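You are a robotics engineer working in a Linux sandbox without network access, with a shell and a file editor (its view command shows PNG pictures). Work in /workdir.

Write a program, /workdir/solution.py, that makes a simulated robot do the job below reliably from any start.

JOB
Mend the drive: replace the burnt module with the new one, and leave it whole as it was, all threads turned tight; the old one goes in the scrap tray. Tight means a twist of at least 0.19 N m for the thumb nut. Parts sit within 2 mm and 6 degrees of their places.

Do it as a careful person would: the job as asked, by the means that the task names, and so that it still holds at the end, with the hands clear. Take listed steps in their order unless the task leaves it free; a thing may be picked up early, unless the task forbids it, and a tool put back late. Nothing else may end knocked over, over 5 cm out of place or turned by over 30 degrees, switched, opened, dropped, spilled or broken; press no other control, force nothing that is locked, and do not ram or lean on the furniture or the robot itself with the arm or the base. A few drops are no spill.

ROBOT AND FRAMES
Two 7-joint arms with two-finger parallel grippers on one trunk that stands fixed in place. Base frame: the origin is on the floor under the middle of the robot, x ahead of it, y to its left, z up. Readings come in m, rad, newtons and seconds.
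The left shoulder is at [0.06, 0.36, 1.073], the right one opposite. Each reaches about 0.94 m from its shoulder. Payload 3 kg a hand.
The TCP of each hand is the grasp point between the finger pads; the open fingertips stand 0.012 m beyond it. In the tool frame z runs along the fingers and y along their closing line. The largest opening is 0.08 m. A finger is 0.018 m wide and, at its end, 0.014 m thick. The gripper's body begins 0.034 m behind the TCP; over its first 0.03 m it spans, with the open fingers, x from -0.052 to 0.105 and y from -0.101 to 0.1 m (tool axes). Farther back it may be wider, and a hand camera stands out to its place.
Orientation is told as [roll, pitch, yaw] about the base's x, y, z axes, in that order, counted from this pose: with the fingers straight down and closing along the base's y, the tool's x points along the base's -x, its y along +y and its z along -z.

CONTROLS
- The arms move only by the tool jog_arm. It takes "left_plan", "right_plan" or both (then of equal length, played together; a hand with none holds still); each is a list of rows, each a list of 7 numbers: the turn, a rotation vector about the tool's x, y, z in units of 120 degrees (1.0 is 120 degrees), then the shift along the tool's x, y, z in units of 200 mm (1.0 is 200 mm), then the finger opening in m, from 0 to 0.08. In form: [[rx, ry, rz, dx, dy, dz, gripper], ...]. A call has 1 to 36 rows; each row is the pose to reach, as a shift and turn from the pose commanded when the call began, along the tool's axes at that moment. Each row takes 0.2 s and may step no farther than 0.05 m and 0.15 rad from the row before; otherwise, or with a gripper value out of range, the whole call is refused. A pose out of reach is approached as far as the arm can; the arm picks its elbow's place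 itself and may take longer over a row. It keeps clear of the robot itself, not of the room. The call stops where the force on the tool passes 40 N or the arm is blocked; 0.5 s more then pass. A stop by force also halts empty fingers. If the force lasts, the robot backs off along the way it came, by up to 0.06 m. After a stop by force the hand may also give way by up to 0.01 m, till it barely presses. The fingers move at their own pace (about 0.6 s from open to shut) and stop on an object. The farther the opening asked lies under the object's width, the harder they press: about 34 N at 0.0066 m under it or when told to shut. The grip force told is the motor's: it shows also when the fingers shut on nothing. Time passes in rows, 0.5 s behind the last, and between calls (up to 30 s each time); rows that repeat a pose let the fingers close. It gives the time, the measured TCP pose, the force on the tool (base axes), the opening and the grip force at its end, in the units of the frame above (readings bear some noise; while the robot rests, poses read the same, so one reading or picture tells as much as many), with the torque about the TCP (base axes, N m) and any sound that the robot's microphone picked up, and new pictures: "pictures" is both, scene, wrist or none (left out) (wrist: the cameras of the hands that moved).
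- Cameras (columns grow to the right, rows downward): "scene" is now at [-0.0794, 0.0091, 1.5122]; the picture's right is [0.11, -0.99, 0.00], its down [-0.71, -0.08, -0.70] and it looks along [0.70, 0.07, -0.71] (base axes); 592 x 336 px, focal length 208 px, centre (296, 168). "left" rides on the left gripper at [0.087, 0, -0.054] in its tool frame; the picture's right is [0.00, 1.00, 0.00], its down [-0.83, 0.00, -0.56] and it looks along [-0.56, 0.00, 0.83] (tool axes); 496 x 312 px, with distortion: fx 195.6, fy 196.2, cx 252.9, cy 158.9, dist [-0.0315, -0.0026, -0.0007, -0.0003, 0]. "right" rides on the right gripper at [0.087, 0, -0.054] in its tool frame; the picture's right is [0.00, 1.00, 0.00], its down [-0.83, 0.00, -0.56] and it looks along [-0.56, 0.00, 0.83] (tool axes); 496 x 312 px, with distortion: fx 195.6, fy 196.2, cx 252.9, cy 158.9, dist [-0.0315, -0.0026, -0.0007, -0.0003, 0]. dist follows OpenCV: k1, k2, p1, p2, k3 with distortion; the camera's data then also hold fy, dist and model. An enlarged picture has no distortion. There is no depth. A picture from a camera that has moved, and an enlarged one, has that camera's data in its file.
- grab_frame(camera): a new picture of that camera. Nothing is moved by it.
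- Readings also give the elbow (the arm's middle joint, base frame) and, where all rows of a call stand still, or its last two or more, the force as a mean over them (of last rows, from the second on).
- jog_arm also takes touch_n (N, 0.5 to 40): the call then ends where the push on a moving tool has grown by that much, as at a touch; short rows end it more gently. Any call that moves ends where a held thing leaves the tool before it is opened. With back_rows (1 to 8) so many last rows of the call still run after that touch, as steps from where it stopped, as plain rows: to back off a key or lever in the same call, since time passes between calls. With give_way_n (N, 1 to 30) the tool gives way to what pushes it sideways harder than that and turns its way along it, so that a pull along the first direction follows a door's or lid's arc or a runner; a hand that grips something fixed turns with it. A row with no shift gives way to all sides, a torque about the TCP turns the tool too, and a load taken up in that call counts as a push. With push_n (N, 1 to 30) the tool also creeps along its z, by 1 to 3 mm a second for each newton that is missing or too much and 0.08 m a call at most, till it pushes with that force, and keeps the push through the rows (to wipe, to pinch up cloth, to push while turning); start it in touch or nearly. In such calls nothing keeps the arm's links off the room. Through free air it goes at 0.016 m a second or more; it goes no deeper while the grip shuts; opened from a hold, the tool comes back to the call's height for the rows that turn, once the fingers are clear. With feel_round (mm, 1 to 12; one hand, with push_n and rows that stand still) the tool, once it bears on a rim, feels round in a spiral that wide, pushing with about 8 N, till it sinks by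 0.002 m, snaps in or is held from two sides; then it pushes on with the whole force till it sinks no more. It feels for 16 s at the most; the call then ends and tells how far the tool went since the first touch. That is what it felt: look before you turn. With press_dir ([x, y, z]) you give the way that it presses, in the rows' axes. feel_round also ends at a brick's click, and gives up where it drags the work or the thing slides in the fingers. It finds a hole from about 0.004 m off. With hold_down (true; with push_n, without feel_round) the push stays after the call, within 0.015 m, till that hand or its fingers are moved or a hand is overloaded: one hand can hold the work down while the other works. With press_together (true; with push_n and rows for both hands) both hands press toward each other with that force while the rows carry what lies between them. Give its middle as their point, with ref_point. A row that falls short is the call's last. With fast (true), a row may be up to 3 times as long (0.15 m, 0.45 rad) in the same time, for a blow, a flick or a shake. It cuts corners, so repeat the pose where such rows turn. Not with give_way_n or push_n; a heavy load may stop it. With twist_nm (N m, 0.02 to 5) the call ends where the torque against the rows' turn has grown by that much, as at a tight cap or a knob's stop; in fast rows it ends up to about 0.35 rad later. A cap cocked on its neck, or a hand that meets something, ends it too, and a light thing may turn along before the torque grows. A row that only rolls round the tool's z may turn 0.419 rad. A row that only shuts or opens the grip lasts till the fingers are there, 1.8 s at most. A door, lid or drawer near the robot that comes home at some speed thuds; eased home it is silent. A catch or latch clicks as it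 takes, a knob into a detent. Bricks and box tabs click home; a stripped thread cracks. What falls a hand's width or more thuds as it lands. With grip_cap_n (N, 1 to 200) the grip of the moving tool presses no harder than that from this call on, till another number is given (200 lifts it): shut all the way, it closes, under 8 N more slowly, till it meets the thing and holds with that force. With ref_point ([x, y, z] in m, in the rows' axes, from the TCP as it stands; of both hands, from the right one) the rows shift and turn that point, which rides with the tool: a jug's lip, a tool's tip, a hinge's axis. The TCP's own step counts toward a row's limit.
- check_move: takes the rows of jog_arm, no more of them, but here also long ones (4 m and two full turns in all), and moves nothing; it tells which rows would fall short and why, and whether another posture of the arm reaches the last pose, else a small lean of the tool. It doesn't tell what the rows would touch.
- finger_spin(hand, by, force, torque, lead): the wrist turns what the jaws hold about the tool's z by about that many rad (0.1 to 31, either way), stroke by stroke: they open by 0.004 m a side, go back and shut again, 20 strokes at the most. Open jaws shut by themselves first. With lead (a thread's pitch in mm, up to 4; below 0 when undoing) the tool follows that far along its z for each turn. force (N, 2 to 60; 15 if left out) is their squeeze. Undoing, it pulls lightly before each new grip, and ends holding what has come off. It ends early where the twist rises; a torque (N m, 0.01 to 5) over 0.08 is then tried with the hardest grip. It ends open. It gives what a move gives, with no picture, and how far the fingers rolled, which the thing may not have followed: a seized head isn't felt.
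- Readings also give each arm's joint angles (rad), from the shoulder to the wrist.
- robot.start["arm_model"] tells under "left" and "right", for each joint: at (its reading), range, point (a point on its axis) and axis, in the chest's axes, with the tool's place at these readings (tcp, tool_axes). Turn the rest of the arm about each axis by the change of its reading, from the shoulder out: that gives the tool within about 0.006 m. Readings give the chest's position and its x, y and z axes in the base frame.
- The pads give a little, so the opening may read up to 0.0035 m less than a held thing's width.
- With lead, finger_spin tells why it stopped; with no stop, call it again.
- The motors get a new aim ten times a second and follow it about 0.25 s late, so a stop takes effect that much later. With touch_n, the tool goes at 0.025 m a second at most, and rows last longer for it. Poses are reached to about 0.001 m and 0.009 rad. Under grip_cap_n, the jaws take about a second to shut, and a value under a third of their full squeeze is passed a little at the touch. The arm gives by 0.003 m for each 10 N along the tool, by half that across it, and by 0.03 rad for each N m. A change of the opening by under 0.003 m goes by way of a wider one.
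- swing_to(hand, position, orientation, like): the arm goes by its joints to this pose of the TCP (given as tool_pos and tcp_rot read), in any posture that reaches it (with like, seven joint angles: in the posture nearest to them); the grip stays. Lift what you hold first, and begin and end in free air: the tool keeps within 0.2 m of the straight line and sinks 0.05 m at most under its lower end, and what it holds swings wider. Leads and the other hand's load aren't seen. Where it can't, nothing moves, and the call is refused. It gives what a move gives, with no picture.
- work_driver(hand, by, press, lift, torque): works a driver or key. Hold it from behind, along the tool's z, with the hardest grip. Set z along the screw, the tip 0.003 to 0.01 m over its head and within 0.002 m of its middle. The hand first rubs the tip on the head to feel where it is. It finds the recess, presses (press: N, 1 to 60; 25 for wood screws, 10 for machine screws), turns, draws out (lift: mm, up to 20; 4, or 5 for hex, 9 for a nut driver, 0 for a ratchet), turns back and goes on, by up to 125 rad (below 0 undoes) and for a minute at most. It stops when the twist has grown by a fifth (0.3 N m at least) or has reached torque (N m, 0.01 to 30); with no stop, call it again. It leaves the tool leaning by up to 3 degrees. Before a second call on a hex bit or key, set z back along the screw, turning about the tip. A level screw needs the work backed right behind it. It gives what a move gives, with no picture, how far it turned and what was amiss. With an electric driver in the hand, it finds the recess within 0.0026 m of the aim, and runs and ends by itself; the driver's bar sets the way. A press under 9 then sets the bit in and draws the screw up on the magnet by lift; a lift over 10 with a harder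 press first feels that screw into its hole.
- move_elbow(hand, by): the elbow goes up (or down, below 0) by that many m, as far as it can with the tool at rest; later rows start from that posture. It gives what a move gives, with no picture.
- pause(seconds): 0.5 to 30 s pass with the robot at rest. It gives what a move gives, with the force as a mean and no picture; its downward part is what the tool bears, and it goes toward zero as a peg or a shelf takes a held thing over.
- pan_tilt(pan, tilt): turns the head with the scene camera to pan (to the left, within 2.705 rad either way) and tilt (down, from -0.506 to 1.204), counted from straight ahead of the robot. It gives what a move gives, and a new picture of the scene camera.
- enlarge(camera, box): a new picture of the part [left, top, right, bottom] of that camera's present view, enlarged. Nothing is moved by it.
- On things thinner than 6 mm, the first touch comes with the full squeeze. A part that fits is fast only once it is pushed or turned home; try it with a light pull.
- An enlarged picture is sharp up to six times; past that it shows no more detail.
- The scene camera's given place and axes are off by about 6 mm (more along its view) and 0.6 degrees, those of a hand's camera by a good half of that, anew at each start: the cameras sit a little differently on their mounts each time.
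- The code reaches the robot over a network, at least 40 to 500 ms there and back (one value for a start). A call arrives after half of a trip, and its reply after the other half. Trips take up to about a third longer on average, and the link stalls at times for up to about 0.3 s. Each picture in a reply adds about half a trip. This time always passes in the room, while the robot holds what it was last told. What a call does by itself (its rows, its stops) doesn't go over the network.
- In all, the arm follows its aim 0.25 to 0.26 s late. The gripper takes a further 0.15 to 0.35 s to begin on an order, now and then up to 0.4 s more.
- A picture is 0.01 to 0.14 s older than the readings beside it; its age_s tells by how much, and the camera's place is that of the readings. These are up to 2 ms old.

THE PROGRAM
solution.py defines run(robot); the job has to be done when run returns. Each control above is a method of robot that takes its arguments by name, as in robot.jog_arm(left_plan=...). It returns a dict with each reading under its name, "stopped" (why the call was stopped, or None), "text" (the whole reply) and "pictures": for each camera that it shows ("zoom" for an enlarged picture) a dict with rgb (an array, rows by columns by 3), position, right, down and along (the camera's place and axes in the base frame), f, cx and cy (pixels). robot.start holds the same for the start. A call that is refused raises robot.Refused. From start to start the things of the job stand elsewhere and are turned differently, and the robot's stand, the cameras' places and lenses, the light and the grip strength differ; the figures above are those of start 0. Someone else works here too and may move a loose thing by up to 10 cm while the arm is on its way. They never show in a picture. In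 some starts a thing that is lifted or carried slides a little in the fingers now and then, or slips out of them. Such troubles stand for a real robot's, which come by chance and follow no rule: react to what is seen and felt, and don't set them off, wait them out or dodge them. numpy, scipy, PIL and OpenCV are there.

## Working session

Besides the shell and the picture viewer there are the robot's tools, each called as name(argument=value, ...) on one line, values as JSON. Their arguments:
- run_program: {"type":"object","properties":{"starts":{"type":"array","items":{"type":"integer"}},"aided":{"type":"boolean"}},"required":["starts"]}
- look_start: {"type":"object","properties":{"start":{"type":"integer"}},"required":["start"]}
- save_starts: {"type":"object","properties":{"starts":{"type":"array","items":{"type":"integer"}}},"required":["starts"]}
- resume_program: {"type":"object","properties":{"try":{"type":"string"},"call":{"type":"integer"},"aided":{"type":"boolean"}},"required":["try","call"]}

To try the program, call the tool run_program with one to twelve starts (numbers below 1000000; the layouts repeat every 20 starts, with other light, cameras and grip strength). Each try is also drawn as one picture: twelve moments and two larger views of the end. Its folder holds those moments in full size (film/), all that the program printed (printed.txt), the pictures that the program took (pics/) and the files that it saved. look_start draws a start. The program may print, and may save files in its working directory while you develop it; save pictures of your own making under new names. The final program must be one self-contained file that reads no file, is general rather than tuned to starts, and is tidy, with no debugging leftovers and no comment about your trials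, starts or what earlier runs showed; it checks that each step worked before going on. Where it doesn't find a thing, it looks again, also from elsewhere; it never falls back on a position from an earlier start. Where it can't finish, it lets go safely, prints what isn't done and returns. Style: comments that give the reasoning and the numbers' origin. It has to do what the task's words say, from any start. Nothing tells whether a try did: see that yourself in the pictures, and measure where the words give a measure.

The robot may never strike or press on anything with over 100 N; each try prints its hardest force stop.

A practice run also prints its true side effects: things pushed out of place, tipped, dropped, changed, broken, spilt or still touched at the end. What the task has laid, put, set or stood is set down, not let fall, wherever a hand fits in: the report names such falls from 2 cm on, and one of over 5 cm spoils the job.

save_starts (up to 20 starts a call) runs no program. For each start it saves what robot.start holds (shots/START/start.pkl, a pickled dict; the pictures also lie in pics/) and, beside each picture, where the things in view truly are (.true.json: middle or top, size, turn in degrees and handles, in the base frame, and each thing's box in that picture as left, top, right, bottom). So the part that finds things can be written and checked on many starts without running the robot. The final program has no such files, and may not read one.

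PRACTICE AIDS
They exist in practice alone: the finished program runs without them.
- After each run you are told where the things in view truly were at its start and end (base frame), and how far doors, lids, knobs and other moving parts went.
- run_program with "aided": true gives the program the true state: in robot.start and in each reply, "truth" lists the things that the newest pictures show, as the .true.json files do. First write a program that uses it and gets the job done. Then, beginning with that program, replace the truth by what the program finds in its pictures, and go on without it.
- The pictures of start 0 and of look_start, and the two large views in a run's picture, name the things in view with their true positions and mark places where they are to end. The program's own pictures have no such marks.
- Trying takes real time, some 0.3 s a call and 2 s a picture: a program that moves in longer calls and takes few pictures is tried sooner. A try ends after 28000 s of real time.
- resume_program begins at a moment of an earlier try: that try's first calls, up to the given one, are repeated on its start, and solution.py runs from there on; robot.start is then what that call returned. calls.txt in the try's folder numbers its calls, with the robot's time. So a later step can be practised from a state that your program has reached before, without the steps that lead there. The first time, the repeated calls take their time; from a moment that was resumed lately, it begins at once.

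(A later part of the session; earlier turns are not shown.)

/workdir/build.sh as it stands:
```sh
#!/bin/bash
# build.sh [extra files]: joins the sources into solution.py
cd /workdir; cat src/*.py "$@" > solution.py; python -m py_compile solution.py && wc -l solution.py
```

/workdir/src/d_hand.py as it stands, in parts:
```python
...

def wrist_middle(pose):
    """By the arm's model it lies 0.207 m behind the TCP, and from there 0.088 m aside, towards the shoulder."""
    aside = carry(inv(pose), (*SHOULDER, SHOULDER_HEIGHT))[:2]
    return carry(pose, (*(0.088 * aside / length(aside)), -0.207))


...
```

```bash
cd /workdir; sed -n 181,400p src/f_look.py; sed -n 1,260p src/g_job.py
```

```text
        places = []
        for k in np.argsort(-patch[rows, columns])[:5]:
            low = self.bench.places[rows[k], columns[k]] + UP * half
            ray = low + np.outer(np.linspace(0.1, 0, 101) / (view.eye[2] - low[2]), view.eye - low)
            floor = self.bench.at(relief, ray)
            sunk = ray[:, 2] - half - floor
            hit = np.argmax((sunk < 1e-5) & (sunk > -2 * MM))  # a ray that runs into a wall goes on behind it
            places.append(np.array([*ray[hit, :2], floor[hit]]))
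        return places

    @staticmethod
    def attitudes(thing, tips, step):
        """The thing on the origin, tipped in each of these ways and at all headings."""
        poses = []
        for tipped in (thing.laid(*tip) for tip in tips):
            sweep = 2 * np.pi / (thing.symmetry or 360) if abs(tipped[2, 2]) > 0.99 else 2 * np.pi
            poses += [turn(UP * yaw) @ tipped for yaw in np.arange(0, sweep, min(15 * DEG, 2.5 * step / thing.size[0]))]
        return poses

    def search(self, view, thing, tips=LYING[:1]):
        """Fits of the thing at the likely places of the picture."""
        reach, step = 0.006 + thing.size[0] / 4, MM + thing.size[0] / 48  # glare takes a part of the patch
        shifts, poses = grid(spread(reach, step), spread(reach, step), [0]), self.attitudes(thing, tips, step)
        return [self.match([view], thing, [frame(place) @ pose for pose in poses], shifts, step, LEVEL, keep=2 + len(tips))
                for place in self.likely_places(view, thing, thing.top_colours if len(tips) == 1 else thing.colours)]

    def notice(self, thing, view):
        """Update a thing's place from a wide picture, if that should show it."""
        if thing.local is not None and view.shows(thing.middle[None]).any() and not self.spot(thing, view):
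            fit = max(self.search(view, thing), key=evidence, default=NO_FIT)
            if fit.share >= SEEN:
                thing.put(self.turned_as_before(thing, fit.pose))

    def seek(self, thing):
        """Find a thing that was moved or has fallen: from above its last place, then from round about."""
        last, is_part, checked = thing.pose, thing in self.parts, []
        if is_part:
            thing.lose()
        if thing is self.drive:  # its studs may now be anywhere round the hand
            self.go(raised(self.hand.pose, max(0, BENCH + 0.2 - self.hand.pose[2, 3])), step=0.025)
        for ahead, aside, wrist in ((0, 0, -0.5), (0, 0, -2.6), (0, 0, 1.4), (-0.12, 0.15, -0.5), (-0.12, -0.15, -0.5),
                                    (0.1, 0.15, 0), (0.1, -0.15, -1)):
            heading = standing(last[:3, 3], bearing(last[:3, 3]) + wrist)
            self.travel(tool(within_reach([*carry(heading, (ahead - 0.03, aside, 0))[:2], BENCH + 0.2]), yaw_of(heading)))
            view = self.look()
            if is_part:  # these may have been moved as well, and the part may lie on one of them
                for support in self.supports:
                    self.notice(support, view)
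            fits = self.search(view, thing, LYING if is_part else LYING[:1])
            if is_part and not ahead:  # most often it has dropped straight down, perhaps along the studs
                near = self.look(last[:3, 3] + grid([-0.06, 0.06], [-0.06, 0.06], [BENCH - last[2, 3], 0]))
                drops = grid(spread(9 * MM, 3 * MM), spread(9 * MM, 3 * MM), np.arange(BENCH - last[2, 3], 3 * MM, 3 * MM))
                fits += [self.match([near], thing, [last], drops, 3 * MM, LOOSE), *self.search(near, thing, LYING)]
            fits = [fit for fit in fits if fit.share >= GLIMPSED]
            for fit in sorted(fits, key=lambda fit: -evidence(fit) / (0.2 + apart(fit.pose, last)[0]))[:3]:
                middle = carry(fit.pose, UP * thing.size[2] / 2)
                if all(length(middle - other) > 0.012 for other in checked):
                    checked.append(middle)
                    if self.confirm(thing, fit.pose):
                        return
        raise Trouble(f"the {thing.name} isn't found")

    def confirm(self, thing, pose):
        """Check a find from close by. For a part, pictures from three sides settle how it lies."""
        before = thing.pose
        thing.put(self.turned_as_before(thing, pose))
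        if thing not in self.parts:
            self.hover(thing, yaw_of(self.hand.pose))
            if self.spot(thing):
                return True
            thing.put(before)
            return False
        views = []
        for wrist in np.array([-2.1, 0, 2.1]) * (1 if self.hand.wrist < WRIST_MIDDLE else -1):
            self.hover(thing, bearing(thing.middle) + WRIST_MIDDLE + wrist)
            views.append(self.look_at(thing, 0.02))
        poses = [frame(thing.middle - carry(pose, UP * thing.size[2] / 2)) @ pose
                 for pose in self.attitudes(thing, LYING + LEANING, 4 * MM)]
        shifts = grid(spread(0.012, 4 * MM), spread(0.012, 4 * MM), spread(0.008, 4 * MM))
        fit = self.match(views, thing, [thing.pose, *poses], shifts, 4 * MM, LOOSE, keep=12)
        if evidence(fit) < CONFIRMED or fit.share < SEEN or thing.shape.lowest(fit.pose) < BENCH - 3 * MM:
            thing.put(before)
            thing.lose()
            return False
        thing.put(self.turned_as_before(thing, fit.pose))
        return True

    # ------------------------------------------------------------ moving about

    def cloud(self, opening):
        """The hand and its load as points in the tool's frame."""
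        if self.held:
            return np.vstack([hand_cloud(self.hand.gap), carry(self.held.local, self.held.filling(4 * MM))])
        return np.vstack([hand_cloud(opening), hand_cloud(self.hand.gap)])

    def check_load(self):
        thing = self.held
        if thing and self.hand.gap < self.grasped - 0.006:
            thing.lose()
            raise Trouble(f"the {thing.name} slipped out of the fingers")

    def go(self, *path, **options):
        """A move through free air."""
        stopped = self.hand.move(*path, **options)
        self.check_load()
        if stopped:
            raise Trouble(f"the arm was stopped: {stopped}")

    def touch(self, target, force, step=2 * MM):
        """A slow move that ends at a touch. Returns how far it fell short."""
        self.hand.move(target, step=step, touch_n=force)
        self.check_load()
        return self.hand.pose[2, 3] - target[2, 3]

    def settle(self, target):
        """The joints stick, so a move ends up to some mm off; small moves take that out."""
        for _ in range(3):
            self.go(target, step=0.01)
            distance, angle = apart(self.hand.pose, target)
            if distance < 0.7 * MM and angle < 0.008:
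                return
        if distance > 3 * MM or angle > 0.03:
            raise Trouble("the hand doesn't get to its place")

    def travel(self, target, opening=None):
        """Go to a pose across the bench. Far out, a hand that leans can't swing round; it does so upright."""
        self.hand.straighten()
        ends = self.hand.pose, target
        if max(map(stretch_of, self.hand.way([target], 0.008, 0.07))) > max(REACH, *map(stretch_of, ends)) + 0.01:
            for end in ends:
                self.skim(self.cleared(tool(within_reach(end[:3, 3]), yaw_of(end)), self.hand.opening), None)
        self.skim(target, opening)

    def cleared(self, pose, opening):
        """The tool pose, raised as far as hand and load need."""
        room = self.bench.headroom(self.bench.relief(self.bodies(), 8 * MM), underside(pose, self.cloud(opening)))
        return raised(pose, max(0, SPARE - room))

    def skim(self, target, opening):
        """Go there as low as is safe, so that a load that slips has no long fall."""
        cloud = self.cloud(self.hand.opening if opening is None else opening)
        relief = np.maximum(self.bench.relief(self.bodies(), 8 * MM), BENCH + 0.014)  # the tray may have been moved
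        poses = [self.hand.pose, *self.hand.way([target], 0.008, 0.07)]
        lowest = np.array([pose[2, 3] - self.bench.headroom(relief, underside(pose, cloud)) + SPARE for pose in poses])
        lowest[1:-1] = np.maximum(lowest[1:-1], np.maximum(lowest[:-2], lowest[2:]))  # the arm cuts corners
        lowest[[0, -1]] = np.maximum(lowest[[0, -1]], (poses[0][2, 3], target[2, 3]))
        corners = [0]  # of a string drawn taut over these heights
        while corners[-1] < len(poses) - 1:
            slopes = (lowest[corners[-1] + 1:] - lowest[corners[-1]]) / np.arange(1, len(poses) - corners[-1])
            corners.append(len(poses) - 1 - int(np.argmax(np.round(slopes[::-1], 5))))
        path = [raised(poses[k], lowest[k] - poses[k][2, 3]) for k in corners] + [target]
        path = [pose for last, pose in zip(poses[:1] + path, path) if pose is target or max(apart(last, pose)) > 1e-3]
        self.go(*path, opening=opening, step=0.025 if self.held else 0.04)

    def hover(self, thing, yaw):
        """Stand over the thing where the camera sees all of it between the fingers."""
        top = max(member.shape.highest(member.pose) for member in self.group(thing.carrier or thing))
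        place = within_reach([*thing.middle[:2], top + 0.05])
        wrist = np.clip(wrap(yaw - bearing(place) - WRIST_MIDDLE), -WRIST_PLAY - 0.3, WRIST_PLAY + 0.3)
        pose = tool(place, bearing(place) + WRIST_MIDDLE + wrist)
        self.travel(self.cleared(pose, WIDE), None if self.held else WIDE)

    def is_free(self, pose, opening, margin=MM):
        """Whether the open hand can come straight down to the pose, with that much to spare."""
        points, sky = underside(pose, hand_cloud(opening)), pose[:3, 3] + 10 * UP
        return (self.bench.headroom(BENCH + self.bench.strangers, points) > MM
                and not any(shape.hides(place, points, sky, margin).any() for shape, place in self.bodies()))

    def awkwardness(self, pose, cloud, relief):
        """A cost, about in m of extra way, for a tool pose that is cramped, far out or much turned."""
        return (30 * max(0, -self.bench.headroom(relief, underside(pose, cloud)))
                + 30 * max(0, stretch_of(pose) - REACH)
                + 2 * max(0, abs(wrist_of(pose) - WRIST_MIDDLE) - WRIST_PLAY - 0.2)
                + 0.02 * abs(wrist_of(pose) - self.hand.wrist))


# ---------------------------------------------------------------- the job

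STROKE = 2 * WRIST_PLAY + 0.012  # three quarters of a turn, so that the pads meet flats again
PITCH = 1 * MM  # of the studs' thread
THREAD = 6.0  # turns from where a nut takes to where it meets the guard, 6 mm lower
NUT_OPEN = 0.035
NUT_HOLD = 0.0205  # a light hold for running the nut, which lets it find its own axis
TIGHT = 0.42  # N m: 0.19 is asked; rubbing and the readings' noise may make up another 0.2
BEAR_DOWN = 4.5 * MM  # some 10 N on the nut; under its own 13 N alone the drive would turn along


class Job(Scene):
    """The steps of the job. Each can be begun anew after a Trouble, from whatever state that left."""

    def __init__(self, robot):
        super().__init__(robot)
        self.dragged = np.zeros(3)  # how far the drive was slid
        self.tried = []  # tool poses of the grips tried on fallen parts
        self.turns = dict.fromkeys(self.nuts, 0.0)  # how far each nut has been screwed on again

    # ------------------------------------------------------------ first look

    def find_bench(self):
        """Find the mat with the head's camera. Returns its near part's middle and the heading across it."""
        picture = self.robot.start["pictures"]["scene"]
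        for pan in (0.2, -0.3, 0.7, None):
            if self.bench.see_mat([View(picture, frame())]):
                near = self.bench.places[self.bench.mat & (length(self.bench.places[..., :2] - SHOULDER) < REACH)]
                if len(near):
                    sides = np.diff(self.bench.corners[:3], axis=0)
                    across = sides[np.argmin(length(sides))]
                    return near.mean(0), wrap(np.arctan2(across[1], across[0]), np.pi)
            if pan is not None:
                picture = self.robot.pan_tilt(pan=pan, tilt=0.8)["pictures"]["scene"]
        raise Trouble("the bench isn't found")

    def survey(self):
        """Look over the bench from high up until the drive, the tray and the new module are found."""
        middle, yaw = self.find_bench()
        wanted, views = (*self.supports, self.new), []
        for thing in wanted:
            thing.put(None)
        for ahead, aside, swing in ((-0.09, 0.14, 0), (-0.09, -0.12, 0), (-0.02, 0, 0.8), (-0.02, 0, -0.8), (0, -0.2, 0)):
            place = carry(standing(middle, yaw), (ahead, aside, 0.31))  # the leaflets are 0.27 m high
            self.go(raised(self.hand.pose, max(0, place[2] - self.hand.pose[2, 3])),
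                    tool(within_reach(place), yaw + swing), opening=WIDE)
            if not views:
                view = self.look()
                green = view.coloured("green") > 0
                if green.mean() > 0.05:
                    self.balance = MAT_RGB / np.median(view.rgb[green] * 255, 0)
            views.append(self.look())
            if len(views) < 2 or not self.bench.see_mat(views):
                continue
            for thing in wanted:
                fit = max((fit for view in views for fit in self.search(view, thing)), key=evidence, default=NO_FIT)
                if fit.share >= GLIMPSED:
                    thing.put(self.turned_as_before(thing, fit.pose))
            if all(thing.local is not None for thing in wanted if thing is not self.plate):
                return views
        raise Trouble("not found: " + ", ".join(thing.name for thing in wanted if thing.local is None))

    def calibrate(self, wide):
        """Fit the camera's mount and the drive's pose together, in pictures from all round the drive.

        Turning the hand tells the mount's shift from the drive's; moving it does so for their headings.
        """
        views = []
        for wrist, aside, height in ((0.4, 0.03, 0.16), (-1.3, -0.03, 0.14), (-3.0, 0.02, 0.15)):
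            heading = standing(self.drive.pose[:3, 3], bearing(self.drive.middle) + wrist)
            self.travel(tool(within_reach(carry(heading, (0, aside, height))), yaw_of(heading)))
            views.append(self.look_at(self.drive, 0.02))
        parts = [(member.shape, frame() if member is self.drive else member.local) for member in self.group(self.drive)]
        fits = [self.match([view], self.drive, [self.drive.pose], grid(*[spread(0.016, 0.002)] * 3), 2 * MM,
                           np.array([0.01, 0.01, 0.03, 3 * MM, 3 * MM, 3 * MM])) for view in views]
        if min(fit.share for fit in fits) < SEEN:
            raise Trouble("the drive isn't where it was seen")
        # Each picture alone puts the drive a little elsewhere: by the mount's shift, turned with the hand.
        rows = np.vstack([np.hstack([np.eye(3)[:, :2], -view.pose[:3, :3]]) for view in views])
        seen = np.concatenate([fit.pose[:3, 3] - self.drive.pose[:3, 3] for fit in fits])
        solved = np.linalg.lstsq(rows, seen, rcond=None)[0]
        pose = standing(self.drive.pose[:3, 3] + (*solved[:2], 0), yaw_of(fits[0].pose))
        for group in (views, views + wide):
            mount = self.mount @ frame(solved[2:]) if group is views else views[0].mount
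            for view in group:
                view.mount, view.others = mount, []
            pose = refine(group, parts, pose, LEVEL, slack=2 * MM, mount_freedom=MOUNT).pose
        if any(refine([view], parts, pose, 0 * LEVEL).share < 0.85 * fit.share for view, fit in zip(views, fits)):
            raise Trouble("the pictures of the drive don't agree")
        self.mount = views[0].mount
        self.drive.put(pose)
        return views

    def get_bearings(self):
        Hand(self.robot, "right").move(tool((0.35, -0.40, 1.15), 0))  # out of the left arm's way
        wide = self.survey()
        close = self.calibrate(wide)
        for thing in (self.tray, self.plate, self.new):
            for view in wide:
                self.notice(thing, view)
        self.bench.see_mat(wide + close)
        self.bench.see_strangers(wide + close, self.bodies())

    # ------------------------------------------------------------ taking and setting down

    def find_drive(self, view=None):
        """Measure the drive from where the hand is. False if it had to be searched for."""
        if self.spot(self.drive, view):
            return True
        self.seek(self.drive)
        return False

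    def locate(self, thing, goal):
        """Measure a part from right above it, or search for it."""
        for _ in range(3):
            if thing.lost:
                break
            self.hover(thing, yaw_of(thing.pose @ self.best_grip(thing, goal)))
            view = self.look_at(thing.carrier or thing)
            if thing.carrier is not self.drive or self.find_drive(view):
                expected = thing.pose
                if not self.spot(thing, view):
                    break
                if apart(expected, thing.pose)[0] < 5 * MM:  # else the picture may have cut it off
                    return
        self.seek(thing)

    def is_on_drive(self, thing):
        return np.all(np.abs(carry(inv(self.drive.pose), thing.middle)[:2]) < self.drive.size[:2] / 2 + 0.01)

    def way_out(self, thing, pose):
        """For a module between the studs, the level direction out to the side of the tool pose; else zero."""
        x, y, z = carry(inv(self.drive.pose), thing.middle)
        if thing not in (self.burnt, self.new) or abs(x) > 0.012 or abs(y) > 0.025 or z > 0.045:
            return np.zeros(3)
        return self.drive.pose[:3, 1] * np.sign(carry(inv(self.drive.pose) @ pose, (0, 0, -0.05))[1])

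    def best_grip(self, thing, goal):
        cloud, relief = hand_cloud(thing.width + 0.01), self.bench.relief(self.bodies(but=[thing]), 0)
        return min(thing.grips, key=lambda grip: sum(self.awkwardness(pose @ grip, cloud, relief)
                                                     for pose in (thing.pose, goal) if pose is not None))

    def loose_grip(self, thing):
        """A free grip, with its width, on a part that lies anyhow: a new one that is firm and rights the part."""
        options, relief = [], self.bench.relief([], 0)
        for grip, width, area in thing.loose_grips():
            pose, cloud = thing.pose @ grip, hand_cloud(width + 0.012)
            if self.bench.headroom(relief, carry(pose, cloud)) > 1.5 * MM:
                lever = length((carry(pose, (0, 0, 0.006)) - thing.middle)[:2])
                again = sum(np.all(np.array(apart(pose, other)) < (0.01, 20 * DEG)) for other in self.tried)
                cost = (thing.rest(grip)[0] + 20 * MM ** 2 / area + 10 * lever + 0.1 * (np.pi - tilt_of(pose))
                        + self.awkwardness(pose, cloud, relief) + 0.6 * again)
                options.append((cost, grip, width))
        for margin in (2.5 * MM, MM, 0):
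            for _, grip, width in sorted(options, key=lambda option: option[0]):
                if self.is_free(thing.pose @ grip, width + 0.012, margin):
                    self.tried.append(thing.pose @ grip)
                    return grip, width
        raise Trouble(f"there is no room for the fingers round the {thing.name}")

    def shut_on(self, thing, grip, width):
        self.hand.grip(0.0)
        if abs(self.hand.gap + 0.001 - width) > 0.003:  # the pads give about 1 mm
            raise Trouble(f"the fingers didn't close on the {thing.name}")
        self.grasped = self.hand.gap
        thing.put(self.hand.pose @ inv(grip), self.hand)

    def take(self, thing, grip, width):
        """Shut the fingers on a part with the tool at grip, and lift it clear."""
        target = thing.pose @ grip
        above = thing.shape.highest(thing.pose) + 0.019 - target[2, 3]  # the fingertips 5 mm over its top
        out = self.way_out(thing, target)  # the fingers pass the studs by 2 mm only, so they come from the side
        self.travel(frame(0.03 * out) @ raised(target, above + 0.01), width + (0.010 if out.any() else 0.014))
        thing.lose()  # should it not end in the fingers, they may have pushed it
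        self.settle(frame(0.004 * out) @ raised(target, above))
        if self.touch(target, 10, step=4 * MM) > 3 * MM:
            raise Trouble(f"the fingers met something on the way to the {thing.name}")
        if apart(self.hand.pose, target)[0] > 0.7 * MM:
            self.settle(target)
        if thing in self.nuts and tilt_of(target) > 175 * DEG and abs(thing.pose[2, 2]) > 0.98:
            self.find_flats(WRIST_MIDDLE)
        self.shut_on(thing, grip, width)
        self.lift()
        self.inspect_load()

    def pick(self, thing, goal=None):
        """Take a part from wherever it is, with a grip that also suits the goal pose.

        One that has fallen is first stood up on the mat, in up to three moves. Scrap is taken as it lies.
        """
        for _ in range(5):
            self.locate(thing, goal)
            grip = self.best_grip(thing, goal)
            if thing.carrier is self.drive or (tilt_of(thing.pose) < 4 * DEG
                                               and self.is_free(thing.pose @ grip, thing.width + 0.01)):
                return self.take(thing, grip, thing.width)
            self.take(thing, *self.loose_grip(thing))
            if thing.is_scrap:
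                return None
            self.park()
        raise Trouble(f"the {thing.name} can't be stood up")

    def lift(self):
        """Straight up, just clear of the ground or else off the studs; a module leaves between them."""
        thing, start = self.held, self.hand.pose
        out, on_drive, height = self.way_out(thing, start), self.is_on_drive(thing), SPARE + 0.003
        if on_drive and thing not in (self.burnt, self.new):
            height += BENCH + STUD_TOP * MM - thing.shape.lowest(thing.pose)
        # The drive would come along at some 12 N. A stop or two may be only rubbing on the studs.
        if all(self.touch(raised(start, height), 8, step=5 * MM) < -3 * MM for _ in range(3)):
            self.go(start, step=0.005)
            self.release(self.drive if on_drive else None)
            raise Trouble(f"the {thing.name} doesn't come free")
        if out.any():
            self.go(frame(0.01 * out) @ raised(start, height), frame(0.06 * out) @ raised(start, height), step=0.015)

    def release(self, carrier=None):
        thing, start = self.held, self.hand.pose
        thing.put(thing.pose, carrier)
        out = self.way_out(thing, start)
        self.hand.grip(min(WIDE, self.hand.gap + 0.011))
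        self.go(frame(0.004 * out) @ raised(start, 0.012), frame(0.012 * out) @ raised(start, 0.03), step=0.01)

    def over(self, place):
        """The tool pose in which the load touches the place, a frame on its support."""
        grip = inv(self.held.local)
        return place @ self.held.rest(grip)[1] @ grip

    def set_down(self, place, carrier=None):
        """Lower the load until it stands on the place, and let go. The hand keeps its heading."""
        place = standing(place[:3, 3], yaw_of(self.hand.pose) - yaw_of(self.over(frame())))
        thing, target = self.held, self.over(place)
        distance, angle = apart(self.hand.pose, raised(target, SPARE))
        if distance > 0.015 or angle > 3 * DEG:
            self.travel(raised(target, SPARE))
        if self.touch(raised(target, -4 * MM), 5) > 8 * MM:
            raise Trouble(f"something is in the way under the {thing.name}")
        settled = place @ thing.rest(inv(thing.local))[2]
        thing.put(frame((self.hand.pose - target)[:3, 3] * (1, 1, 0)) @ settled, self.hand)
        self.release(carrier)
        if tilt_of(settled) > DEG or apart(settled, self.hand.pose @ inv(target) @ place)[1] > 3 * DEG:
            thing.lose()

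    def parking_place(self):
        """A place for the load on free mat nearby, with room for the hand and away from the edge."""
        thing, bench, over = self.held, self.bench, self.over(frame())
        relief, cloud = bench.relief(self.bodies(), 6 * MM), hand_cloud(min(WIDE, thing.width + 0.02))
        room = bench.distance(bench.mat & (relief < BENCH + MM))
        radius = max(thing.size[0] / 2, 0.034)  # the open fingers need that much round a small part
        is_plain = tilt_of(over) > 155 * DEG and thing.rest(inv(thing.local))[0] < 1
        wanted = radius + (0.015 if is_plain else 0.1)  # and a hand that leans, now or to right it, much more
        cost = (length(bench.places - self.hand.pose[:3, 3] * (1, 1, 0) - UP * BENCH)
                + 6 * np.maximum(0, wanted - room) + 2 * np.maximum(0, 0.1 - bench.distance(bench.top))
                + 30 * np.maximum(0, length(bench.places[..., :2] - SHOULDER) - REACH + 0.02))
        cost = np.where(room > radius, cost + 0.5 * bench.shunned, np.inf)[::5, ::5]
        nearest = [k for k in np.argsort(cost, axis=None)[:120] if np.isfinite(cost.flat[k])]
        if not nearest:
            raise Trouble(f"there is no room to set the {thing.name} down")
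        yaw = yaw_of(self.hand.pose) - yaw_of(over)
        options = [(cost.flat[k], standing(bench.places[::5, ::5].reshape(-1, 3)[k], yaw + swing))
```

```bash
cd /workdir; sed -n 261,660p src/g_job.py
```

```text
                   for k in nearest for swing in np.arange(8) * np.pi / 4]
        return min(options, key=lambda option: option[0] + self.awkwardness(option[1] @ over, cloud, relief))[1]

    def park(self):
        place = self.parking_place()
        try:
            self.travel(raised(self.over(place), SPARE + 0.004))
            self.inspect_load()
            self.set_down(place)
        except Trouble:
            self.bench.shunned |= length(self.bench.places - place[:3, 3]) < 0.03
            raise

    # ------------------------------------------------------------ the parts' ways

    def set_aside(self, thing):
        self.pick(thing)
        self.park()

    def scrap(self, thing):
        """Lay the burnt module flat in the middle of the tray."""
        self.pick(thing)
        for _ in range(3):
            cloud, relief = hand_cloud(thing.width + 0.012), self.bench.relief(self.bodies(), 2 * MM)
            over = self.over(frame())
            places = sorted((standing(UP * 4 * MM, yaw) for yaw in np.arange(24) * 15 * DEG),
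                            key=lambda place: self.awkwardness(self.tray.pose @ place @ over, cloud, relief))
            place = next((place for place in places if self.is_free(self.tray.pose @ place @ over, self.hand.gap)), None)
            if place is None or thing.rest(inv(thing.local))[0] > 0.5:
                raise Trouble(f"the {thing.name} can't be laid in the tray from this grip")
            self.travel(raised(self.tray.pose @ place @ over, 0.04))
            expected = self.tray.pose
            if not self.spot(self.tray):
                self.seek(self.tray)
            elif apart(expected, self.tray.pose)[0] < 0.015:
                break
        else:
            raise Trouble("the tray doesn't stay put")
        self.inspect_load()
        self.set_down(self.tray.pose @ place, self.tray)
        self.locate(thing, None)
        if not self.is_in_tray(thing):
            raise Trouble(f"the {thing.name} isn't in the tray")

    def is_in_tray(self, thing):
        x, y, z = carry(inv(self.tray.pose), thing.middle)
        return abs(x) < 0.04 and abs(y) < 0.03 and z < 0.022

    def line_up(self, aim):
        """Bring the load to the tool pose aim(), as measured anew from there in pictures of load and drive."""
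        for _ in range(4):
            before = aim()
            if not self.inspect_load():
                raise Trouble(f"the {self.held.name} isn't seen in the fingers")
            if not self.find_drive():
                raise Trouble("the drive was moved")
            self.settle(aim())
            if apart(before, aim())[0] < 2 * MM:
                return

    def fit(self, thing):
        """Lower a layer over the studs, or the new module into its socket."""
        is_module = thing is self.new
        self.pick(thing, self.drive.pose @ thing.seat)
        cloud, relief = hand_cloud(self.hand.gap), self.bench.relief(self.bodies(), 0)
        seat = min((thing.seat @ turn(UP * flip) for flip in (0, np.pi)),
                   key=lambda s: self.awkwardness(self.drive.pose @ s @ inv(thing.local), cloud, relief)
                   + 0.2 * apart(s, thing.seat)[1] / np.pi)  # the same way round as it was, if the arm can

        def seated():
            return self.drive.pose @ seat @ inv(thing.local)

        mouth = 4 * MM if is_module else STUD_TOP * MM - seat[2, 3]  # where it first meets socket or studs
        if is_module:
            self.travel(backed(seated(), 0.06, mouth + SPARE))
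            self.inspect_load()
            self.check_hold()
            self.go(backed(seated(), 0.008, mouth + 0.009), step=0.015)
        else:
            self.travel(raised(seated(), mouth + SPARE + 0.002))
        for miss in ((0, 0), (0, 0), (1, 0), (-1, 0), (0, 1), (0, -1)):
            self.line_up(lambda: raised(seated(), mouth + 0.004))
            self.check_hold()
            target = frame(self.drive.pose[:3, :2] @ miss * MM) @ seated()
            if any(miss):
                self.settle(raised(target, mouth + 0.004))
            short = self.touch(raised(target, max(mouth - 0.005, 0)), 10, step=1.5 * MM)
            if short < 2 * MM and not is_module:
                short = self.touch(target, 12, step=4 * MM)
            if short < 2 * MM:
                self.touch(raised(target, -1.5 * MM), 6, step=MM)
                break
            self.go(raised(self.hand.pose, target[2, 3] + mouth + 0.006 - self.hand.pose[2, 3]), step=0.005)
        else:
            raise Trouble(f"the {thing.name} doesn't go down to its place")
        thing.put(self.drive.pose @ seat, self.hand)
        self.release(self.drive)
        self.check_seated(thing)

    def check_hold(self):
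        """A load that has slid far is better set down and taken anew."""
        distance, angle = min((apart(inv(self.held.local), grip) for grip in self.held.grips), key=lambda gap: gap[1])
        if distance > 0.007 or angle > 8 * DEG:
            raise Trouble(f"the {self.held.name} has slid in the fingers")

    def check_seated(self, thing):
        """See that a part sits within the 2 mm and 6 degrees that are asked. If not, a look from aside decides."""
        believed = thing.local
        for swing in (0, np.copysign(0.7, WRIST_MIDDLE - self.hand.wrist)):
            self.hover(thing, yaw_of(self.hand.pose) + swing)
            view = self.look_at(self.drive)
            if not self.find_drive(view):
                view = self.look_at(self.drive)
            thing.local = believed
            if self.spot(thing, view):
                distance, angle = apart(thing.local, thing.seat)
                if distance < 1.9 * MM and abs(wrap(angle, np.pi)) < 5 * DEG:
                    return
        raise Trouble(f"the {thing.name} isn't seen in its place")

    # ------------------------------------------------------------ the nuts

    def slide_drive(self, way):
        """Take the whole drive by its stack and slide it along the mat."""
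        fan = self.layers[1]
        cloud, relief = hand_cloud(WIDE), self.bench.relief([], 0)
        grip = min((grip @ turn((0, lean, 0)) for grip in fan.grips for lean in (0, -0.17, 0.17)),
                   key=lambda grip: self.awkwardness(fan.pose @ grip, cloud, relief))
        self.hover(self.drive, yaw_of(fan.pose @ grip))
        if not self.find_drive():
            raise Trouble("the drive was moved")
        target = raised(fan.pose @ grip, 0.001)
        short = max(0, stretch_of(target) - 0.8)  # the wide fingers make up for what the arm lacks
        target[:2, 3] -= short * (target[:2, 3] - SHOULDER) / length(target[:2, 3] - SHOULDER)
        self.travel(raised(target, 0.04), WIDE)
        self.settle(raised(target, 0.028))
        if self.touch(target, 10, step=4 * MM) > 3 * MM:
            raise Trouble("the fingers met something on the way to the drive")
        self.hand.grip(0.0)
        start, before = self.hand.pose, self.drive.pose
        self.go(raised(start, 0.002), frame(way) @ raised(start, 0.002), frame(way) @ start, step=0.003)
        self.drive.put(frame((self.hand.pose - start)[:3, 3] * (1, 1, 0)) @ before)
        self.dragged += (self.drive.pose - before)[:3, 3]
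        self.hand.grip(0.07)
        self.go(raised(self.hand.pose, 0.045), step=0.015)
        self.hover(self.drive, yaw_of(self.hand.pose))
        self.find_drive()

    def bring_within_reach(self):
        """Turning a nut needs the hand upright over it, which a stretched arm can't do."""
        far = max((carry(self.drive.pose, nut.seat[:3, 3])[:2] - SHOULDER for nut in self.nuts), key=length)
        if length(far) > REACH + 0.008:
            self.slide_drive(-np.array([*far, 0]) * (1 - (REACH - 0.002) / length(far)))

    def slide_back(self):
        """Leave the drive within 2 cm of where it stood; the last bit may be beyond the arm."""
        if length(self.dragged) > 0.03:
            self.slide_drive(self.dragged * (0.02 / length(self.dragged) - 1))

    def nut_grip(self, nut, wrist):
        """The tool pose at the nut, on its flats, with the last joint as near to that angle as they allow."""
        yaw = bearing(nut.middle) + wrist
        return tool(carry(nut.pose, nut.grips[0][:3, 3]), yaw + wrap(yaw_of(nut.pose) - yaw, np.pi / 4))

    def find_flats(self, wrist):
        """Across its corners the nut is 1.5 mm wider, and the hold is unsteady; roll towards that wrist angle then."""
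        self.hand.grip(NUT_HOLD)
        if self.hand.gap > 0.0246:
            self.hand.roll(np.copysign(np.pi / 8, wrap(wrist_of(self.hand.pose) - wrist)), NUT_OPEN)

    def straddle(self, nut, wrist):
        """Bring the open fingers round a nut on its stud. False if none is seen there from any side."""
        for heading in (wrist, WRIST_MIDDLE, 2 * WRIST_MIDDLE - wrist, wrist):
            self.bring_within_reach()
            self.travel(raised(self.nut_grip(nut, heading), 0.04), 0.06)
            view = self.look_at(self.drive)
            if self.find_drive(view) and self.nut_height(nut, view) is not None:
                break
        else:
            nut.lose()
            return False
        target = self.nut_grip(nut, wrist)
        if heading != wrist:
            self.travel(raised(target, 0.04))
        self.go(raised(target, 0.016), opening=NUT_OPEN + 0.003)
        self.settle(raised(target, 0.016))
        if self.touch(target, 10, step=4 * MM) > 3 * MM:
            raise Trouble(f"the fingers met something on the way to the {nut.name}")
        self.settle(target)
        return True

    def unscrew(self, nut):
        """Undo a nut stroke by stroke until a light pull lifts it, and set it aside."""
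        if nut.carrier is not self.drive or not self.straddle(nut, WRIST_MIDDLE - WRIST_PLAY):
            return self.set_aside(nut)
        self.find_flats(WRIST_MIDDLE - WRIST_PLAY)
        turns_left = THREAD + 0.2 - (nut.local[2, 3] - nut.seat[2, 3]) / PITCH
        for stroke in range(15):
            if self.hand.roll(-STROKE, NUT_HOLD if stroke else 0.0, PITCH):  # the first one breaks it loose
                raise Trouble(f"the {nut.name} doesn't turn")
            turns_left -= STROKE / (2 * np.pi)
            if turns_left < 0:
                on_thread = self.hand.pose
                if not self.hand.move(raised(on_thread, 5 * MM), step=MM, touch_n=3.5):
                    break
                self.hand.move(on_thread)
            self.hand.roll(STROKE, NUT_OPEN)
        else:
            raise Trouble(f"the {nut.name} doesn't come off")
        self.shut_on(nut, nut.grips[0], nut.width)
        self.lift()
        self.inspect_load()
        return self.park()

    def start_nut(self, nut):
        """Set a nut on its stud and turn it until the thread has taken it."""
        self.bring_within_reach()
        self.pick(nut)
        stud = nut.seat[:3, 3] * (1, 1, 0) + UP * STUD_TOP * MM

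        def over_stud(height):
            tip = carry(self.drive.pose, stud) + UP * height
            upright = tool((0, 0, 0), bearing(tip) + WRIST_MIDDLE + WRIST_PLAY)
            return frame(tip - carry(upright, nut.local[:3, 3])) @ upright

        self.travel(over_stud(SPARE + 0.002))
        self.line_up(lambda: over_stud(0.004))
        if length(nut.local[:2, 3]) > 3.5 * MM or nut.local[2, 3] > 0.022 or np.pi - tilt_of(nut.local) > 4 * DEG:
            raise Trouble(f"the {nut.name} has slid in the fingers")
        # Over the stud it sinks by 4 mm. If it bears on the tip instead, the hand feels round for the hole.
        if self.touch(over_stud(-0.006), 5, step=1.5 * MM) > 4 * MM:
            self.hand.grip(0.0, push_n=5, feel_round=3)
            self.check_load()
        if (self.hand.pose - over_stud(-0.006))[2, 3] > 4 * MM:
            raise Trouble(f"the {nut.name} doesn't go onto its stud")
        axis = [float(nut.local[0, 3]), 0.0, 0.0]
        self.turns[nut] = 0.0
        self.screw(nut, STROKE, 0.0, step=0.3, push_n=4, ref_point=axis)
        self.check_load()
        nut.put(standing([*carry(self.drive.pose, stud)[:2], nut.pose[2, 3]], yaw_of(self.hand.pose)), self.drive)
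        self.hand.roll(-STROKE, NUT_OPEN, ref_point=axis)

    def screw(self, nut, angle, opening, **options):
        """Roll the hand with the nut and count how far that went. Returns why it was stopped, if so."""
        heading, wrist = yaw_of(self.hand.pose), self.hand.wrist
        stopped = self.hand.roll(angle, opening, **options)
        roughly = wrist - self.hand.wrist  # the other joints take a small part of the turn
        self.turns[nut] += (roughly + wrap(heading - yaw_of(self.hand.pose) - roughly)) / (2 * np.pi)
        return stopped

    def screw_on(self, nut):
        """Run a nut down to just over the guard.

        The stack stands on the narrow module, so a nut that goes farther alone tips it and jams. There is
        no twist to tell of that, so the turns are counted. The pictures, good to some 0.6 mm, are too
        coarse for it, but they show if the count is out by a whole turn.
        """
        if nut.carrier is not self.drive or not self.straddle(nut, WRIST_MIDDLE + WRIST_PLAY):
            self.start_nut(nut)
        misses, stops = [], 0
        for _ in range(16):
            view = self.look_at(self.drive)
            height = self.nut_height(nut, view) if self.find_drive(view) else None
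            if height is None:
                raise Trouble(f"the {nut.name} isn't seen on its stud")
            misses.append(THREAD - height / PITCH - self.turns[nut])
            if len(misses) > 2 and abs(np.median(misses[-3:])) > 1.1:
                self.turns[nut] += np.median(misses[-3:])
                misses = []
            left = (THREAD - 0.04 - self.turns[nut]) * 2 * np.pi
            if height < 1.5 * MM and (left < 0.15 or stops):
                return
            if stops > 1:
                self.unscrew(nut)
                raise Trouble(f"the {nut.name} was cocked")
            if left < 0.15:
                continue
            target = tool(carry(nut.pose, nut.grips[0][:3, 3]), yaw_of(self.hand.pose))
            if apart(self.hand.pose, target)[0] > 0.8 * MM:
                self.go(target)
            self.hand.grip(NUT_HOLD)
            before = self.turns[nut]
            options = {"push_n": 4, "step": 0.3} if height > 5.6 * MM else {"twist_nm": 0.12, "pitch": PITCH}
            stops = stops + 1 if self.screw(nut, min(left, STROKE), NUT_HOLD, **options) else 0
            nut.put(standing(nut.pose[:3, 3], yaw_of(self.hand.pose)), self.drive)
            flats = int(8 * (self.turns[nut] - before) + 0.2)
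            self.hand.roll(-flats * np.pi / 4, NUT_OPEN)
        raise Trouble(f"the {nut.name} doesn't run down")

    def wring(self):
        """Turn in small steps until the nut sets the full twist against the resting hand. False at the wrist's end.

        The twist rises by about 0.6 N m a radian. If it stays over 0.33 N m for eight steps, or the
        nut's corners begin to spread the pads, no more is to be had, and that is well over what is asked.
        """
        twists, gap = [0.0], self.hand.gap
        while self.hand.wrist > WRIST_MIDDLE - WRIST_PLAY:
            if self.hand.roll(0.12 if len(twists) > 1 and twists[-1] < 0.22 else 0.05, 0.0, PITCH) or len(twists) > 80:
                raise Trouble("the hand can't turn the nut")
            twists.append(self.hand.twist)
            high = sum(twist > 0.33 for twist in twists)
            if high > 7 or (high > 1 and (np.mean(twists[-2:]) > TIGHT or self.hand.gap > gap + 0.5 * MM)):
                return True
        return False

    def tighten(self, nut):
        near = apart(self.hand.pose, self.nut_grip(nut, wrist_of(self.hand.pose)))[0] < 3 * MM
        if not near and not self.straddle(nut, WRIST_MIDDLE + WRIST_PLAY):
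            raise Trouble(f"the {nut.name} isn't seen on its stud")
        for _ in range(3):
            self.find_flats(WRIST_MIDDLE)
            self.hand.grip(0.0)
            self.hand.advance(BEAR_DOWN)
            tight = self.wring()
            self.hand.advance(-BEAR_DOWN)
            nut.put(standing(nut.pose[:3, 3], yaw_of(self.hand.pose)), self.drive)
            if tight:
                self.hand.grip(NUT_OPEN)
                return self.go(raised(self.hand.pose, 0.03), step=0.01)
            self.hand.roll(-STROKE, NUT_OPEN)
        raise Trouble(f"the {nut.name} doesn't get tight")

    # ------------------------------------------------------------ all of it

    def recover(self):
        """Empty the hand and get it clear, whatever it was doing."""
        self.check_load()
        if self.held:
            if self.is_on_drive(self.held) and self.held.pose[2, 3] < BENCH + STUD_TOP * MM + 0.005:
                self.lift()
            self.park()
        else:
            self.hand.grip(min(WIDE, max(self.hand.gap + 0.01, NUT_OPEN)))
            self.go(raised(self.hand.pose, 0.03), step=0.008)

    def attempt(self, action, *arguments, tries=8):
        for left in reversed(range(tries)):
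            try:
                if left < tries - 1:
                    self.recover()
                return action(*arguments)
            except (Trouble, self.robot.Refused) as trouble:
                if not left:
                    raise Trouble(trouble) from trouble
                print(f"Trying again, as {trouble}.")

    def finish(self):
        """Check the whole once more. A finger may hide a nut, so there are looks from other sides."""
        self.check_seated(self.layers[-1])
        nuts = self.nuts
        for wrist in (0, 1.5, -1.5):
            self.hover(self.drive, bearing(self.drive.middle) + WRIST_MIDDLE + wrist)
            view = self.look_at(self.drive)
            if self.find_drive(view):
                heights = [self.nut_height(nut, view) for nut in nuts]
                nuts = [nut for nut, height in zip(nuts, heights) if height is None or height > 1.5 * MM]
            if not nuts:
                return
        raise Trouble(f"the {nuts[0].name} isn't seen down on the guard")

    def withdraw(self):
        self.travel(tool(within_reach([*(self.hand.pose[:2, 3] + SHOULDER) / 2 + (0.15, 0), BENCH + 0.3]), 0), WIDE)

    def steps(self):
        return [("find the things", self.get_bearings),
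                *((f"take the {nut.name} off", self.unscrew, nut) for nut in self.nuts),
                *((f"lift the {part.name} off", self.set_aside, part) for part in reversed(self.layers)),
                ("scrap the burnt module", self.scrap, self.burnt),
                *((f"fit the {part.name}", self.fit, part) for part in (self.new, *self.layers)),
                *((f"screw the {nut.name} on", self.screw_on, nut) for nut in self.nuts),
                *((f"tighten the {nut.name}", self.tighten, nut) for nut in reversed(self.nuts)),
                ("slide the drive back", self.slide_back),
                ("check the drive", self.finish)]


def run(robot):
    job = Job(robot)
    steps = job.steps()
    try:
        while steps:
            job.attempt(*steps[0][1:])
            steps.pop(0)
    except Trouble as trouble:
        print(f"Stopped, as {trouble}. Not done: " + "; ".join(step[0] for step in steps))
    try:
        if steps:
            job.attempt(job.recover, tries=2)
        job.attempt(job.withdraw, tries=2)
    except Trouble:
        print("The hand can't be taken clear.")
    if not steps:
        print("The drive is mended, both nuts are tight and the burnt module lies in the scrap tray.")
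```

```bash
cd /workdir; mkdir -p old/c10; cp src/*.py old/c10/; sed -i 's/wrist_middle(/wrist_centre(/g' src/*.py; grep -n "wrist_centre\|wrist_middle" src/*.py dev/*.py; cat dev/hook.py; cat dev/inject.py; cat lg.sh; ./build.sh dev/hook.py
```

```text
src/d_hand.py:39:def wrist_centre(pose):
src/d_hand.py:47:    return length(wrist_centre(pose) - (*SHOULDER, SHOULDER_HEIGHT)) + 0.088
src/d_hand.py:52:    return np.vstack([carry(pose, cloud), wrist_centre(pose) + HOUSING])


# ================================================================ DEV HOOK
import builtins, time as _time, pickle as _pickle, traceback as _tb
_log = open('log.txt', 'w'); _S = dict(t=0.0, n=0, truth={}, depth=0, pic=0); _cases = open('cases.pkl', 'wb')
def L(*a): builtins.print('%6.1f #%d' % (_S['t'], _S['n']), '  ' * _S['depth'] + ' '.join(str(x) for x in a), file=_log, flush=True)
def print(*a): L('PRINT', *a); builtins.print(*a)
def _p(pose): return '(%.1f %.1f %.1f y%.1f t%.1f)' % (*(pose[:3, 3] * 1e3), yaw_of(pose) / DEG, tilt_of(pose) / DEG)
_NAMES = {'drive': 'motor drive', 'heat sink': 'drive heat sink', 'fan': 'drive fan', 'first nut': 'thumb nut', 'second nut': 'thumb nut'}
def _truth(thing, pose):
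    T = _S['truth'].get(_NAMES.get(thing.name, thing.name))
    mid = carry(pose, UP * (0.047 if thing.name == 'drive' else thing.size[2] / 2))
    return mid, (min(T, key=lambda t: length(mid - t['centre'])) if T else None)
def _err(thing, pose):
    mid, t = _truth(thing, pose)
    if not t: return ''
    return 'ERR %s y%.1f tilt %s' % (np.round((mid - t['centre']) * 1e3, 1), wrap(yaw_of(pose) - t['yaw'] * DEG, 2 * np.pi / (thing.symmetry or 8)) / DEG, t['tilt'])
class _Robot:
    def __init__(s, robot): s._r = robot; s.start = robot.start; s.Refused = robot.Refused
    def __getattr__(s, name):
        def call(**kw):
            r = getattr(s._r, name)(**kw); _S['n'] += 1; _S['t'] = r.get('time_s', _S['t']); _S['last'] = r
            if r.get('truth') and r.get('pictures'):
                T = r['truth']; T = T['things'] if isinstance(T, dict) else T; _S['truth'] = {}
                for t in T:
                    if 'centre' in t: _S['truth'].setdefault(t['name'], []).append(t)
            if name == 'move_elbow': L('ELBOW', r['left_joint angles'])
            if name == 'jog_arm' and 'left_plan' in kw:
                q = kw['left_plan']; snd = [l for l in r['text'].split('\n') if 'sound' in l or 'hear' in l]
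                L('jog n%d' % len(q), 'rz%.2f' % (q[-1][2] * 120 * DEG), 'd', np.round(np.array(q[-1][3:6]) * 200, 1), 'g%.1f' % (q[-1][6] * 1e3), {k: np.round(v, 4).tolist() for k, v in kw.items() if k != 'left_plan'} or '',
                  '->', np.round(np.array(r['left_tool_pos']) * 1e3, 1), 'j7 %.2f' % r['left_joint angles'][6], 'gap %.1f' % (r['left_finger_gap'] * 1e3), 'F', r['left_ft_force'], 'Tz', r['left_torque'][2], ('STOP ' + r['stopped'][:70]) if r['stopped'] else '', snd or '')
            return r
        return call
def _draw(views, bodies, name):
    ims = []
    for view in views:
        k = 1.5 if len(views) == 1 else 1
        im = cv2.resize(np.uint8(np.clip(view.rgb * 255, 0, 255))[:, :, ::-1], None, fx=k, fy=k, interpolation=cv2.INTER_CUBIC)
        P, T, _ = view.edges(bodies)
        if len(P) > 2:
            o, f = view.nearest_edges(P, view.normals(P, T), 0.3 * MM)
            for (u, v), w in zip((view.project(P) + 0.5) * k - 0.5, f):
                cv2.circle(im, (int(u * 16), int(v * 16)), 12, (0, 255, 0) if w > 0.4 else (255, 0, 255), -1, cv2.LINE_AA, 4)
        ims.append(cv2.resize(im, ims[0].shape[1::-1]) if ims else im)
    cv2.imwrite(name + '.jpg', np.hstack(ims), [cv2.IMWRITE_JPEG_QUALITY, 88])
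def _wrap(cls, name):
    f = getattr(cls, name)
    def g(self, *a, **k):
        L('>', name, *[x.name for x in a if isinstance(x, Thing)]); _S['depth'] += 1; t = _time.process_time()
        try: r = f(self, *a, **k)
        except Trouble as e:
            if not getattr(e, 'told', 0): L('!! TROUBLE', e)
            e.told = 1; raise
        finally: _S['depth'] -= 1
        if name in ('spot', 'nut_height', 'straddle', 'confirm'): L('<', name, r, *[_p(x.pose) + ' ' + _err(x, x.pose) for x in a if isinstance(x, Thing)])
        if name == 'loose_grip':
            P = a[0].pose @ r[0]; L('< loose', _p(P), 'lean %.0f' % (np.arcsin(-P[2, 0]) / DEG), 'w %.1f' % (r[1] * 1e3), 'rest %.2f' % a[0].rest(r[0])[0], 'cpu %.1f' % (_time.process_time() - t))
        if name == 'inspect_load':
            d = min((inv(g) @ inv(self.held.local) for g in self.held.grips), key=lambda d: length(rotvec_of(d)))
            L('< held', r, self.held.name, 'tool off grip', np.round(d[:3, 3] * 1e3, 1), np.round(rotvec_of(d) / DEG, 1), _err(self.held, self.held.pose))
        if name in ('screw_on', 'start_nut'): L('< turns', round(self.turns[a[0]], 3))
        if name == 'calibrate': L('< mount', np.round(self.mount[:3, 3] * 1e3, 1), np.round(rotvec_of(self.mount) / DEG, 2), _p(self.drive.pose), _err(self.drive, self.drive.pose))
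        if name in ('get_bearings', 'set_aside', 'unscrew', 'scrap', 'fit', 'screw_on'):
            _pickle.dump(_state(self), open('state_%d.pkl' % _S['n'], 'wb'))
        return r
    setattr(cls, name, g)
def _things(job): return [job.drive, job.tray, job.plate, *job.parts]
def _poses(job):
    things = _things(job); who = lambda c: None if c is None else 'hand' if c is job.hand else things.index(c)
    return [(who(t.carrier), t.local, t.lost) for t in things]
def _state(job):
    return dict(mount=job.mount, balance=job.balance, offsets=job.offsets, grasped=job.grasped, opening=job.hand.opening, lens={k: v for k, v in job.lens.items()},
                things=_poses(job), mat=job.bench.mat, top=job.bench.top, strangers=job.bench.strangers, dragged=job.dragged, turns=list(job.turns.values()))
def _restore(robot, path):
    s = _pickle.load(open(path, 'rb')); robot.start = dict(robot.start); robot.start['pictures'] = {'left': s['lens']}
    job = Job(robot); job.hand.read(robot.start)
    job.mount, job.balance, job.offsets, job.grasped, job.hand.opening = (s[k] for k in ('mount', 'balance', 'offsets', 'grasped', 'opening'))
    mean = np.mean(job.offsets, 0); job.offset = frame(mean[:3, 3], Rotation.from_matrix(mean[:3, :3]).as_matrix())
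    job.bench.mat, job.bench.top, job.bench.strangers = s['mat'], s['top'], s['strangers']; job.dragged = s.get('dragged', np.zeros(3)); job.turns = dict(zip(job.nuts, s.get('turns', (0, 0))))
    for t, (c, local, lost) in zip(_things(job), s['things']):
        t.carrier, t.local, t.lost = None if c is None else job.hand if c == 'hand' else _things(job)[c], local, lost
    return job
for _n in ('survey calibrate get_bearings spot nut_height inspect_load seek confirm pick take loose_grip lift release set_down park scrap fit line_up check_seated '
           'slide_drive straddle unscrew start_nut screw_on tighten wring recover set_aside finish withdraw travel').split(): _wrap(Job, _n)
_vinit = View.__init__
def _vi(self, picture, *a, **k):
    _vinit(self, picture, *a, **k); self.meta = {k: v for k, v in picture.items() if k != 'rgb'}; self.call = _S['n']
View.__init__ = _vi
_match = Scene.match
def _m(self, views, thing, *a, **k):
    t = _time.process_time(); fit = _match(self, views, thing, *a, **k); _S['pic'] += 1
    name = 'm%03d_%d_%s' % (_S['pic'], _S['n'], thing.name.replace(' ', '_'))
    L('match', name, '%.2f n%d e%.1f' % (fit.share, min(fit.count, 9999), max(evidence(fit), -9)), _p(fit.pose), _err(thing, fit.pose), 'cpu %.1f' % (_time.process_time() - t))
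    if fit.share > 0.25 or len(views) > 1: _draw(views, placed([(m.shape, frame() if m is thing else m.local) for m in self.group(thing)], fit.pose), name)
    _pickle.dump(dict(name=name, views=[(v.call, v.meta, v.mount, len(v.hand), v.hand[0][1] if v.hand else None, v.hand[0][0].solids if v.hand else None) for v in views], balance=self.balance,
                      hand=self.hand.pose, things=_poses(self), thing=_things(self).index(thing), a=[np.float32(x) if np.ndim(x) else x for x in a], k=k, fit=tuple(fit), truth=_truth(thing, fit.pose)[1]), _cases); _cases.flush()
    return fit
Scene.match = _m
_run = run
def run(robot):
    try: _run(_Robot(robot))
    except Exception: L(_tb.format_exc()); builtins.print('CRASH', _tb.format_exc()[-600:])


# ---- practice only: let go of the load now and then, and put beliefs off as if things had been moved
_PLANS = [dict(drop={'first nut': (0.5, 1), 'second nut': (0.3, 2), 'fan': (0.3, 1)}, move=['new module', 'scrap tray']),
          dict(drop={'finger guard': (0.3, 2), 'heat sink': (0.3, 2)}, move=['first nut', 'fan'])]
_rng = None; _drops = {}; _plan = None
def _init(self):
    global _rng, _plan
    if _rng is None:
        _rng = np.random.default_rng(int(abs(self.lens['position'][1]) * 1e4) + 1); _plan = _PLANS[_rng.integers(len(_PLANS))]; L('PLAN', _plan)
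_go = Scene.go
def _go2(self, *path, **options):
    _init(self); t = self.held; D = _plan['drop']
    if t and t.name in D and _drops.get(t.name, 0) < D[t.name][1] and apart(self.hand.pose, path[-1])[0] > 0.008 and _rng.random() < D[t.name][0]:
        _drops[t.name] = _drops.get(t.name, 0) + 1
        poses = self.hand.way(path, 0.005, 0.05); k = _rng.integers(len(poses) // 3, len(poses))
        self.hand.move(*poses[k % 4:k + 1:4], step=0.03)
        L('INJECT drop', t.name, _p(t.pose)); self.hand.grip(self.hand.gap + 0.004); self.hand.move(raised(self.hand.pose, 0.012), step=0.004); self.hand.gap = 0.0
        self.check_load()
    return _go(self, *path, **options)
Scene.go = _go2
def _shift(self, t):
    _init(self)
    if t.name in _plan['move'] and t.carrier is None and not t.lost:
        _plan['move'].remove(t.name); a = _rng.uniform(0, 6.28); d = _rng.uniform(0.03, 0.1)
        t.put(frame((d * np.cos(a), d * np.sin(a), 0)) @ t.pose @ turn(UP * _rng.uniform(-0.3, 0.3))); L('INJECT move', t.name, round(d, 3), _p(t.pose))
_pick = Job.pick
def _pick2(self, thing, *a):
    _shift(self, thing); _pick(self, thing, *a)
    if thing is self.burnt: _shift(self, self.tray)
    if thing.name == 'fan' and a: _shift(self, self.drive)
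Job.pick = _pick2
#!/bin/bash
# lg.sh RUN FROM TO : compact log between two call numbers
awk -v a=${2:-0} -v b=${3:-99999} '{n=substr($2,2)+0; if(n>=a && n<=b) print}' runs/$1/log.txt | grep -v -e "> travel" -e "> spot" -e "> inspect" -e "> nut_h" -e "> release" -e "< spot True" | sed -E 's/ +/ /g; s/ cpu [0-9.]+//; s/STOP stopped in row ([0-9]+) \(left hand\): the force on the tool chan/TOUCH\1/; s/\[ /[/g; s/ \]/]/g; s/^ //' | cut -c1-190
1973 solution.py
```

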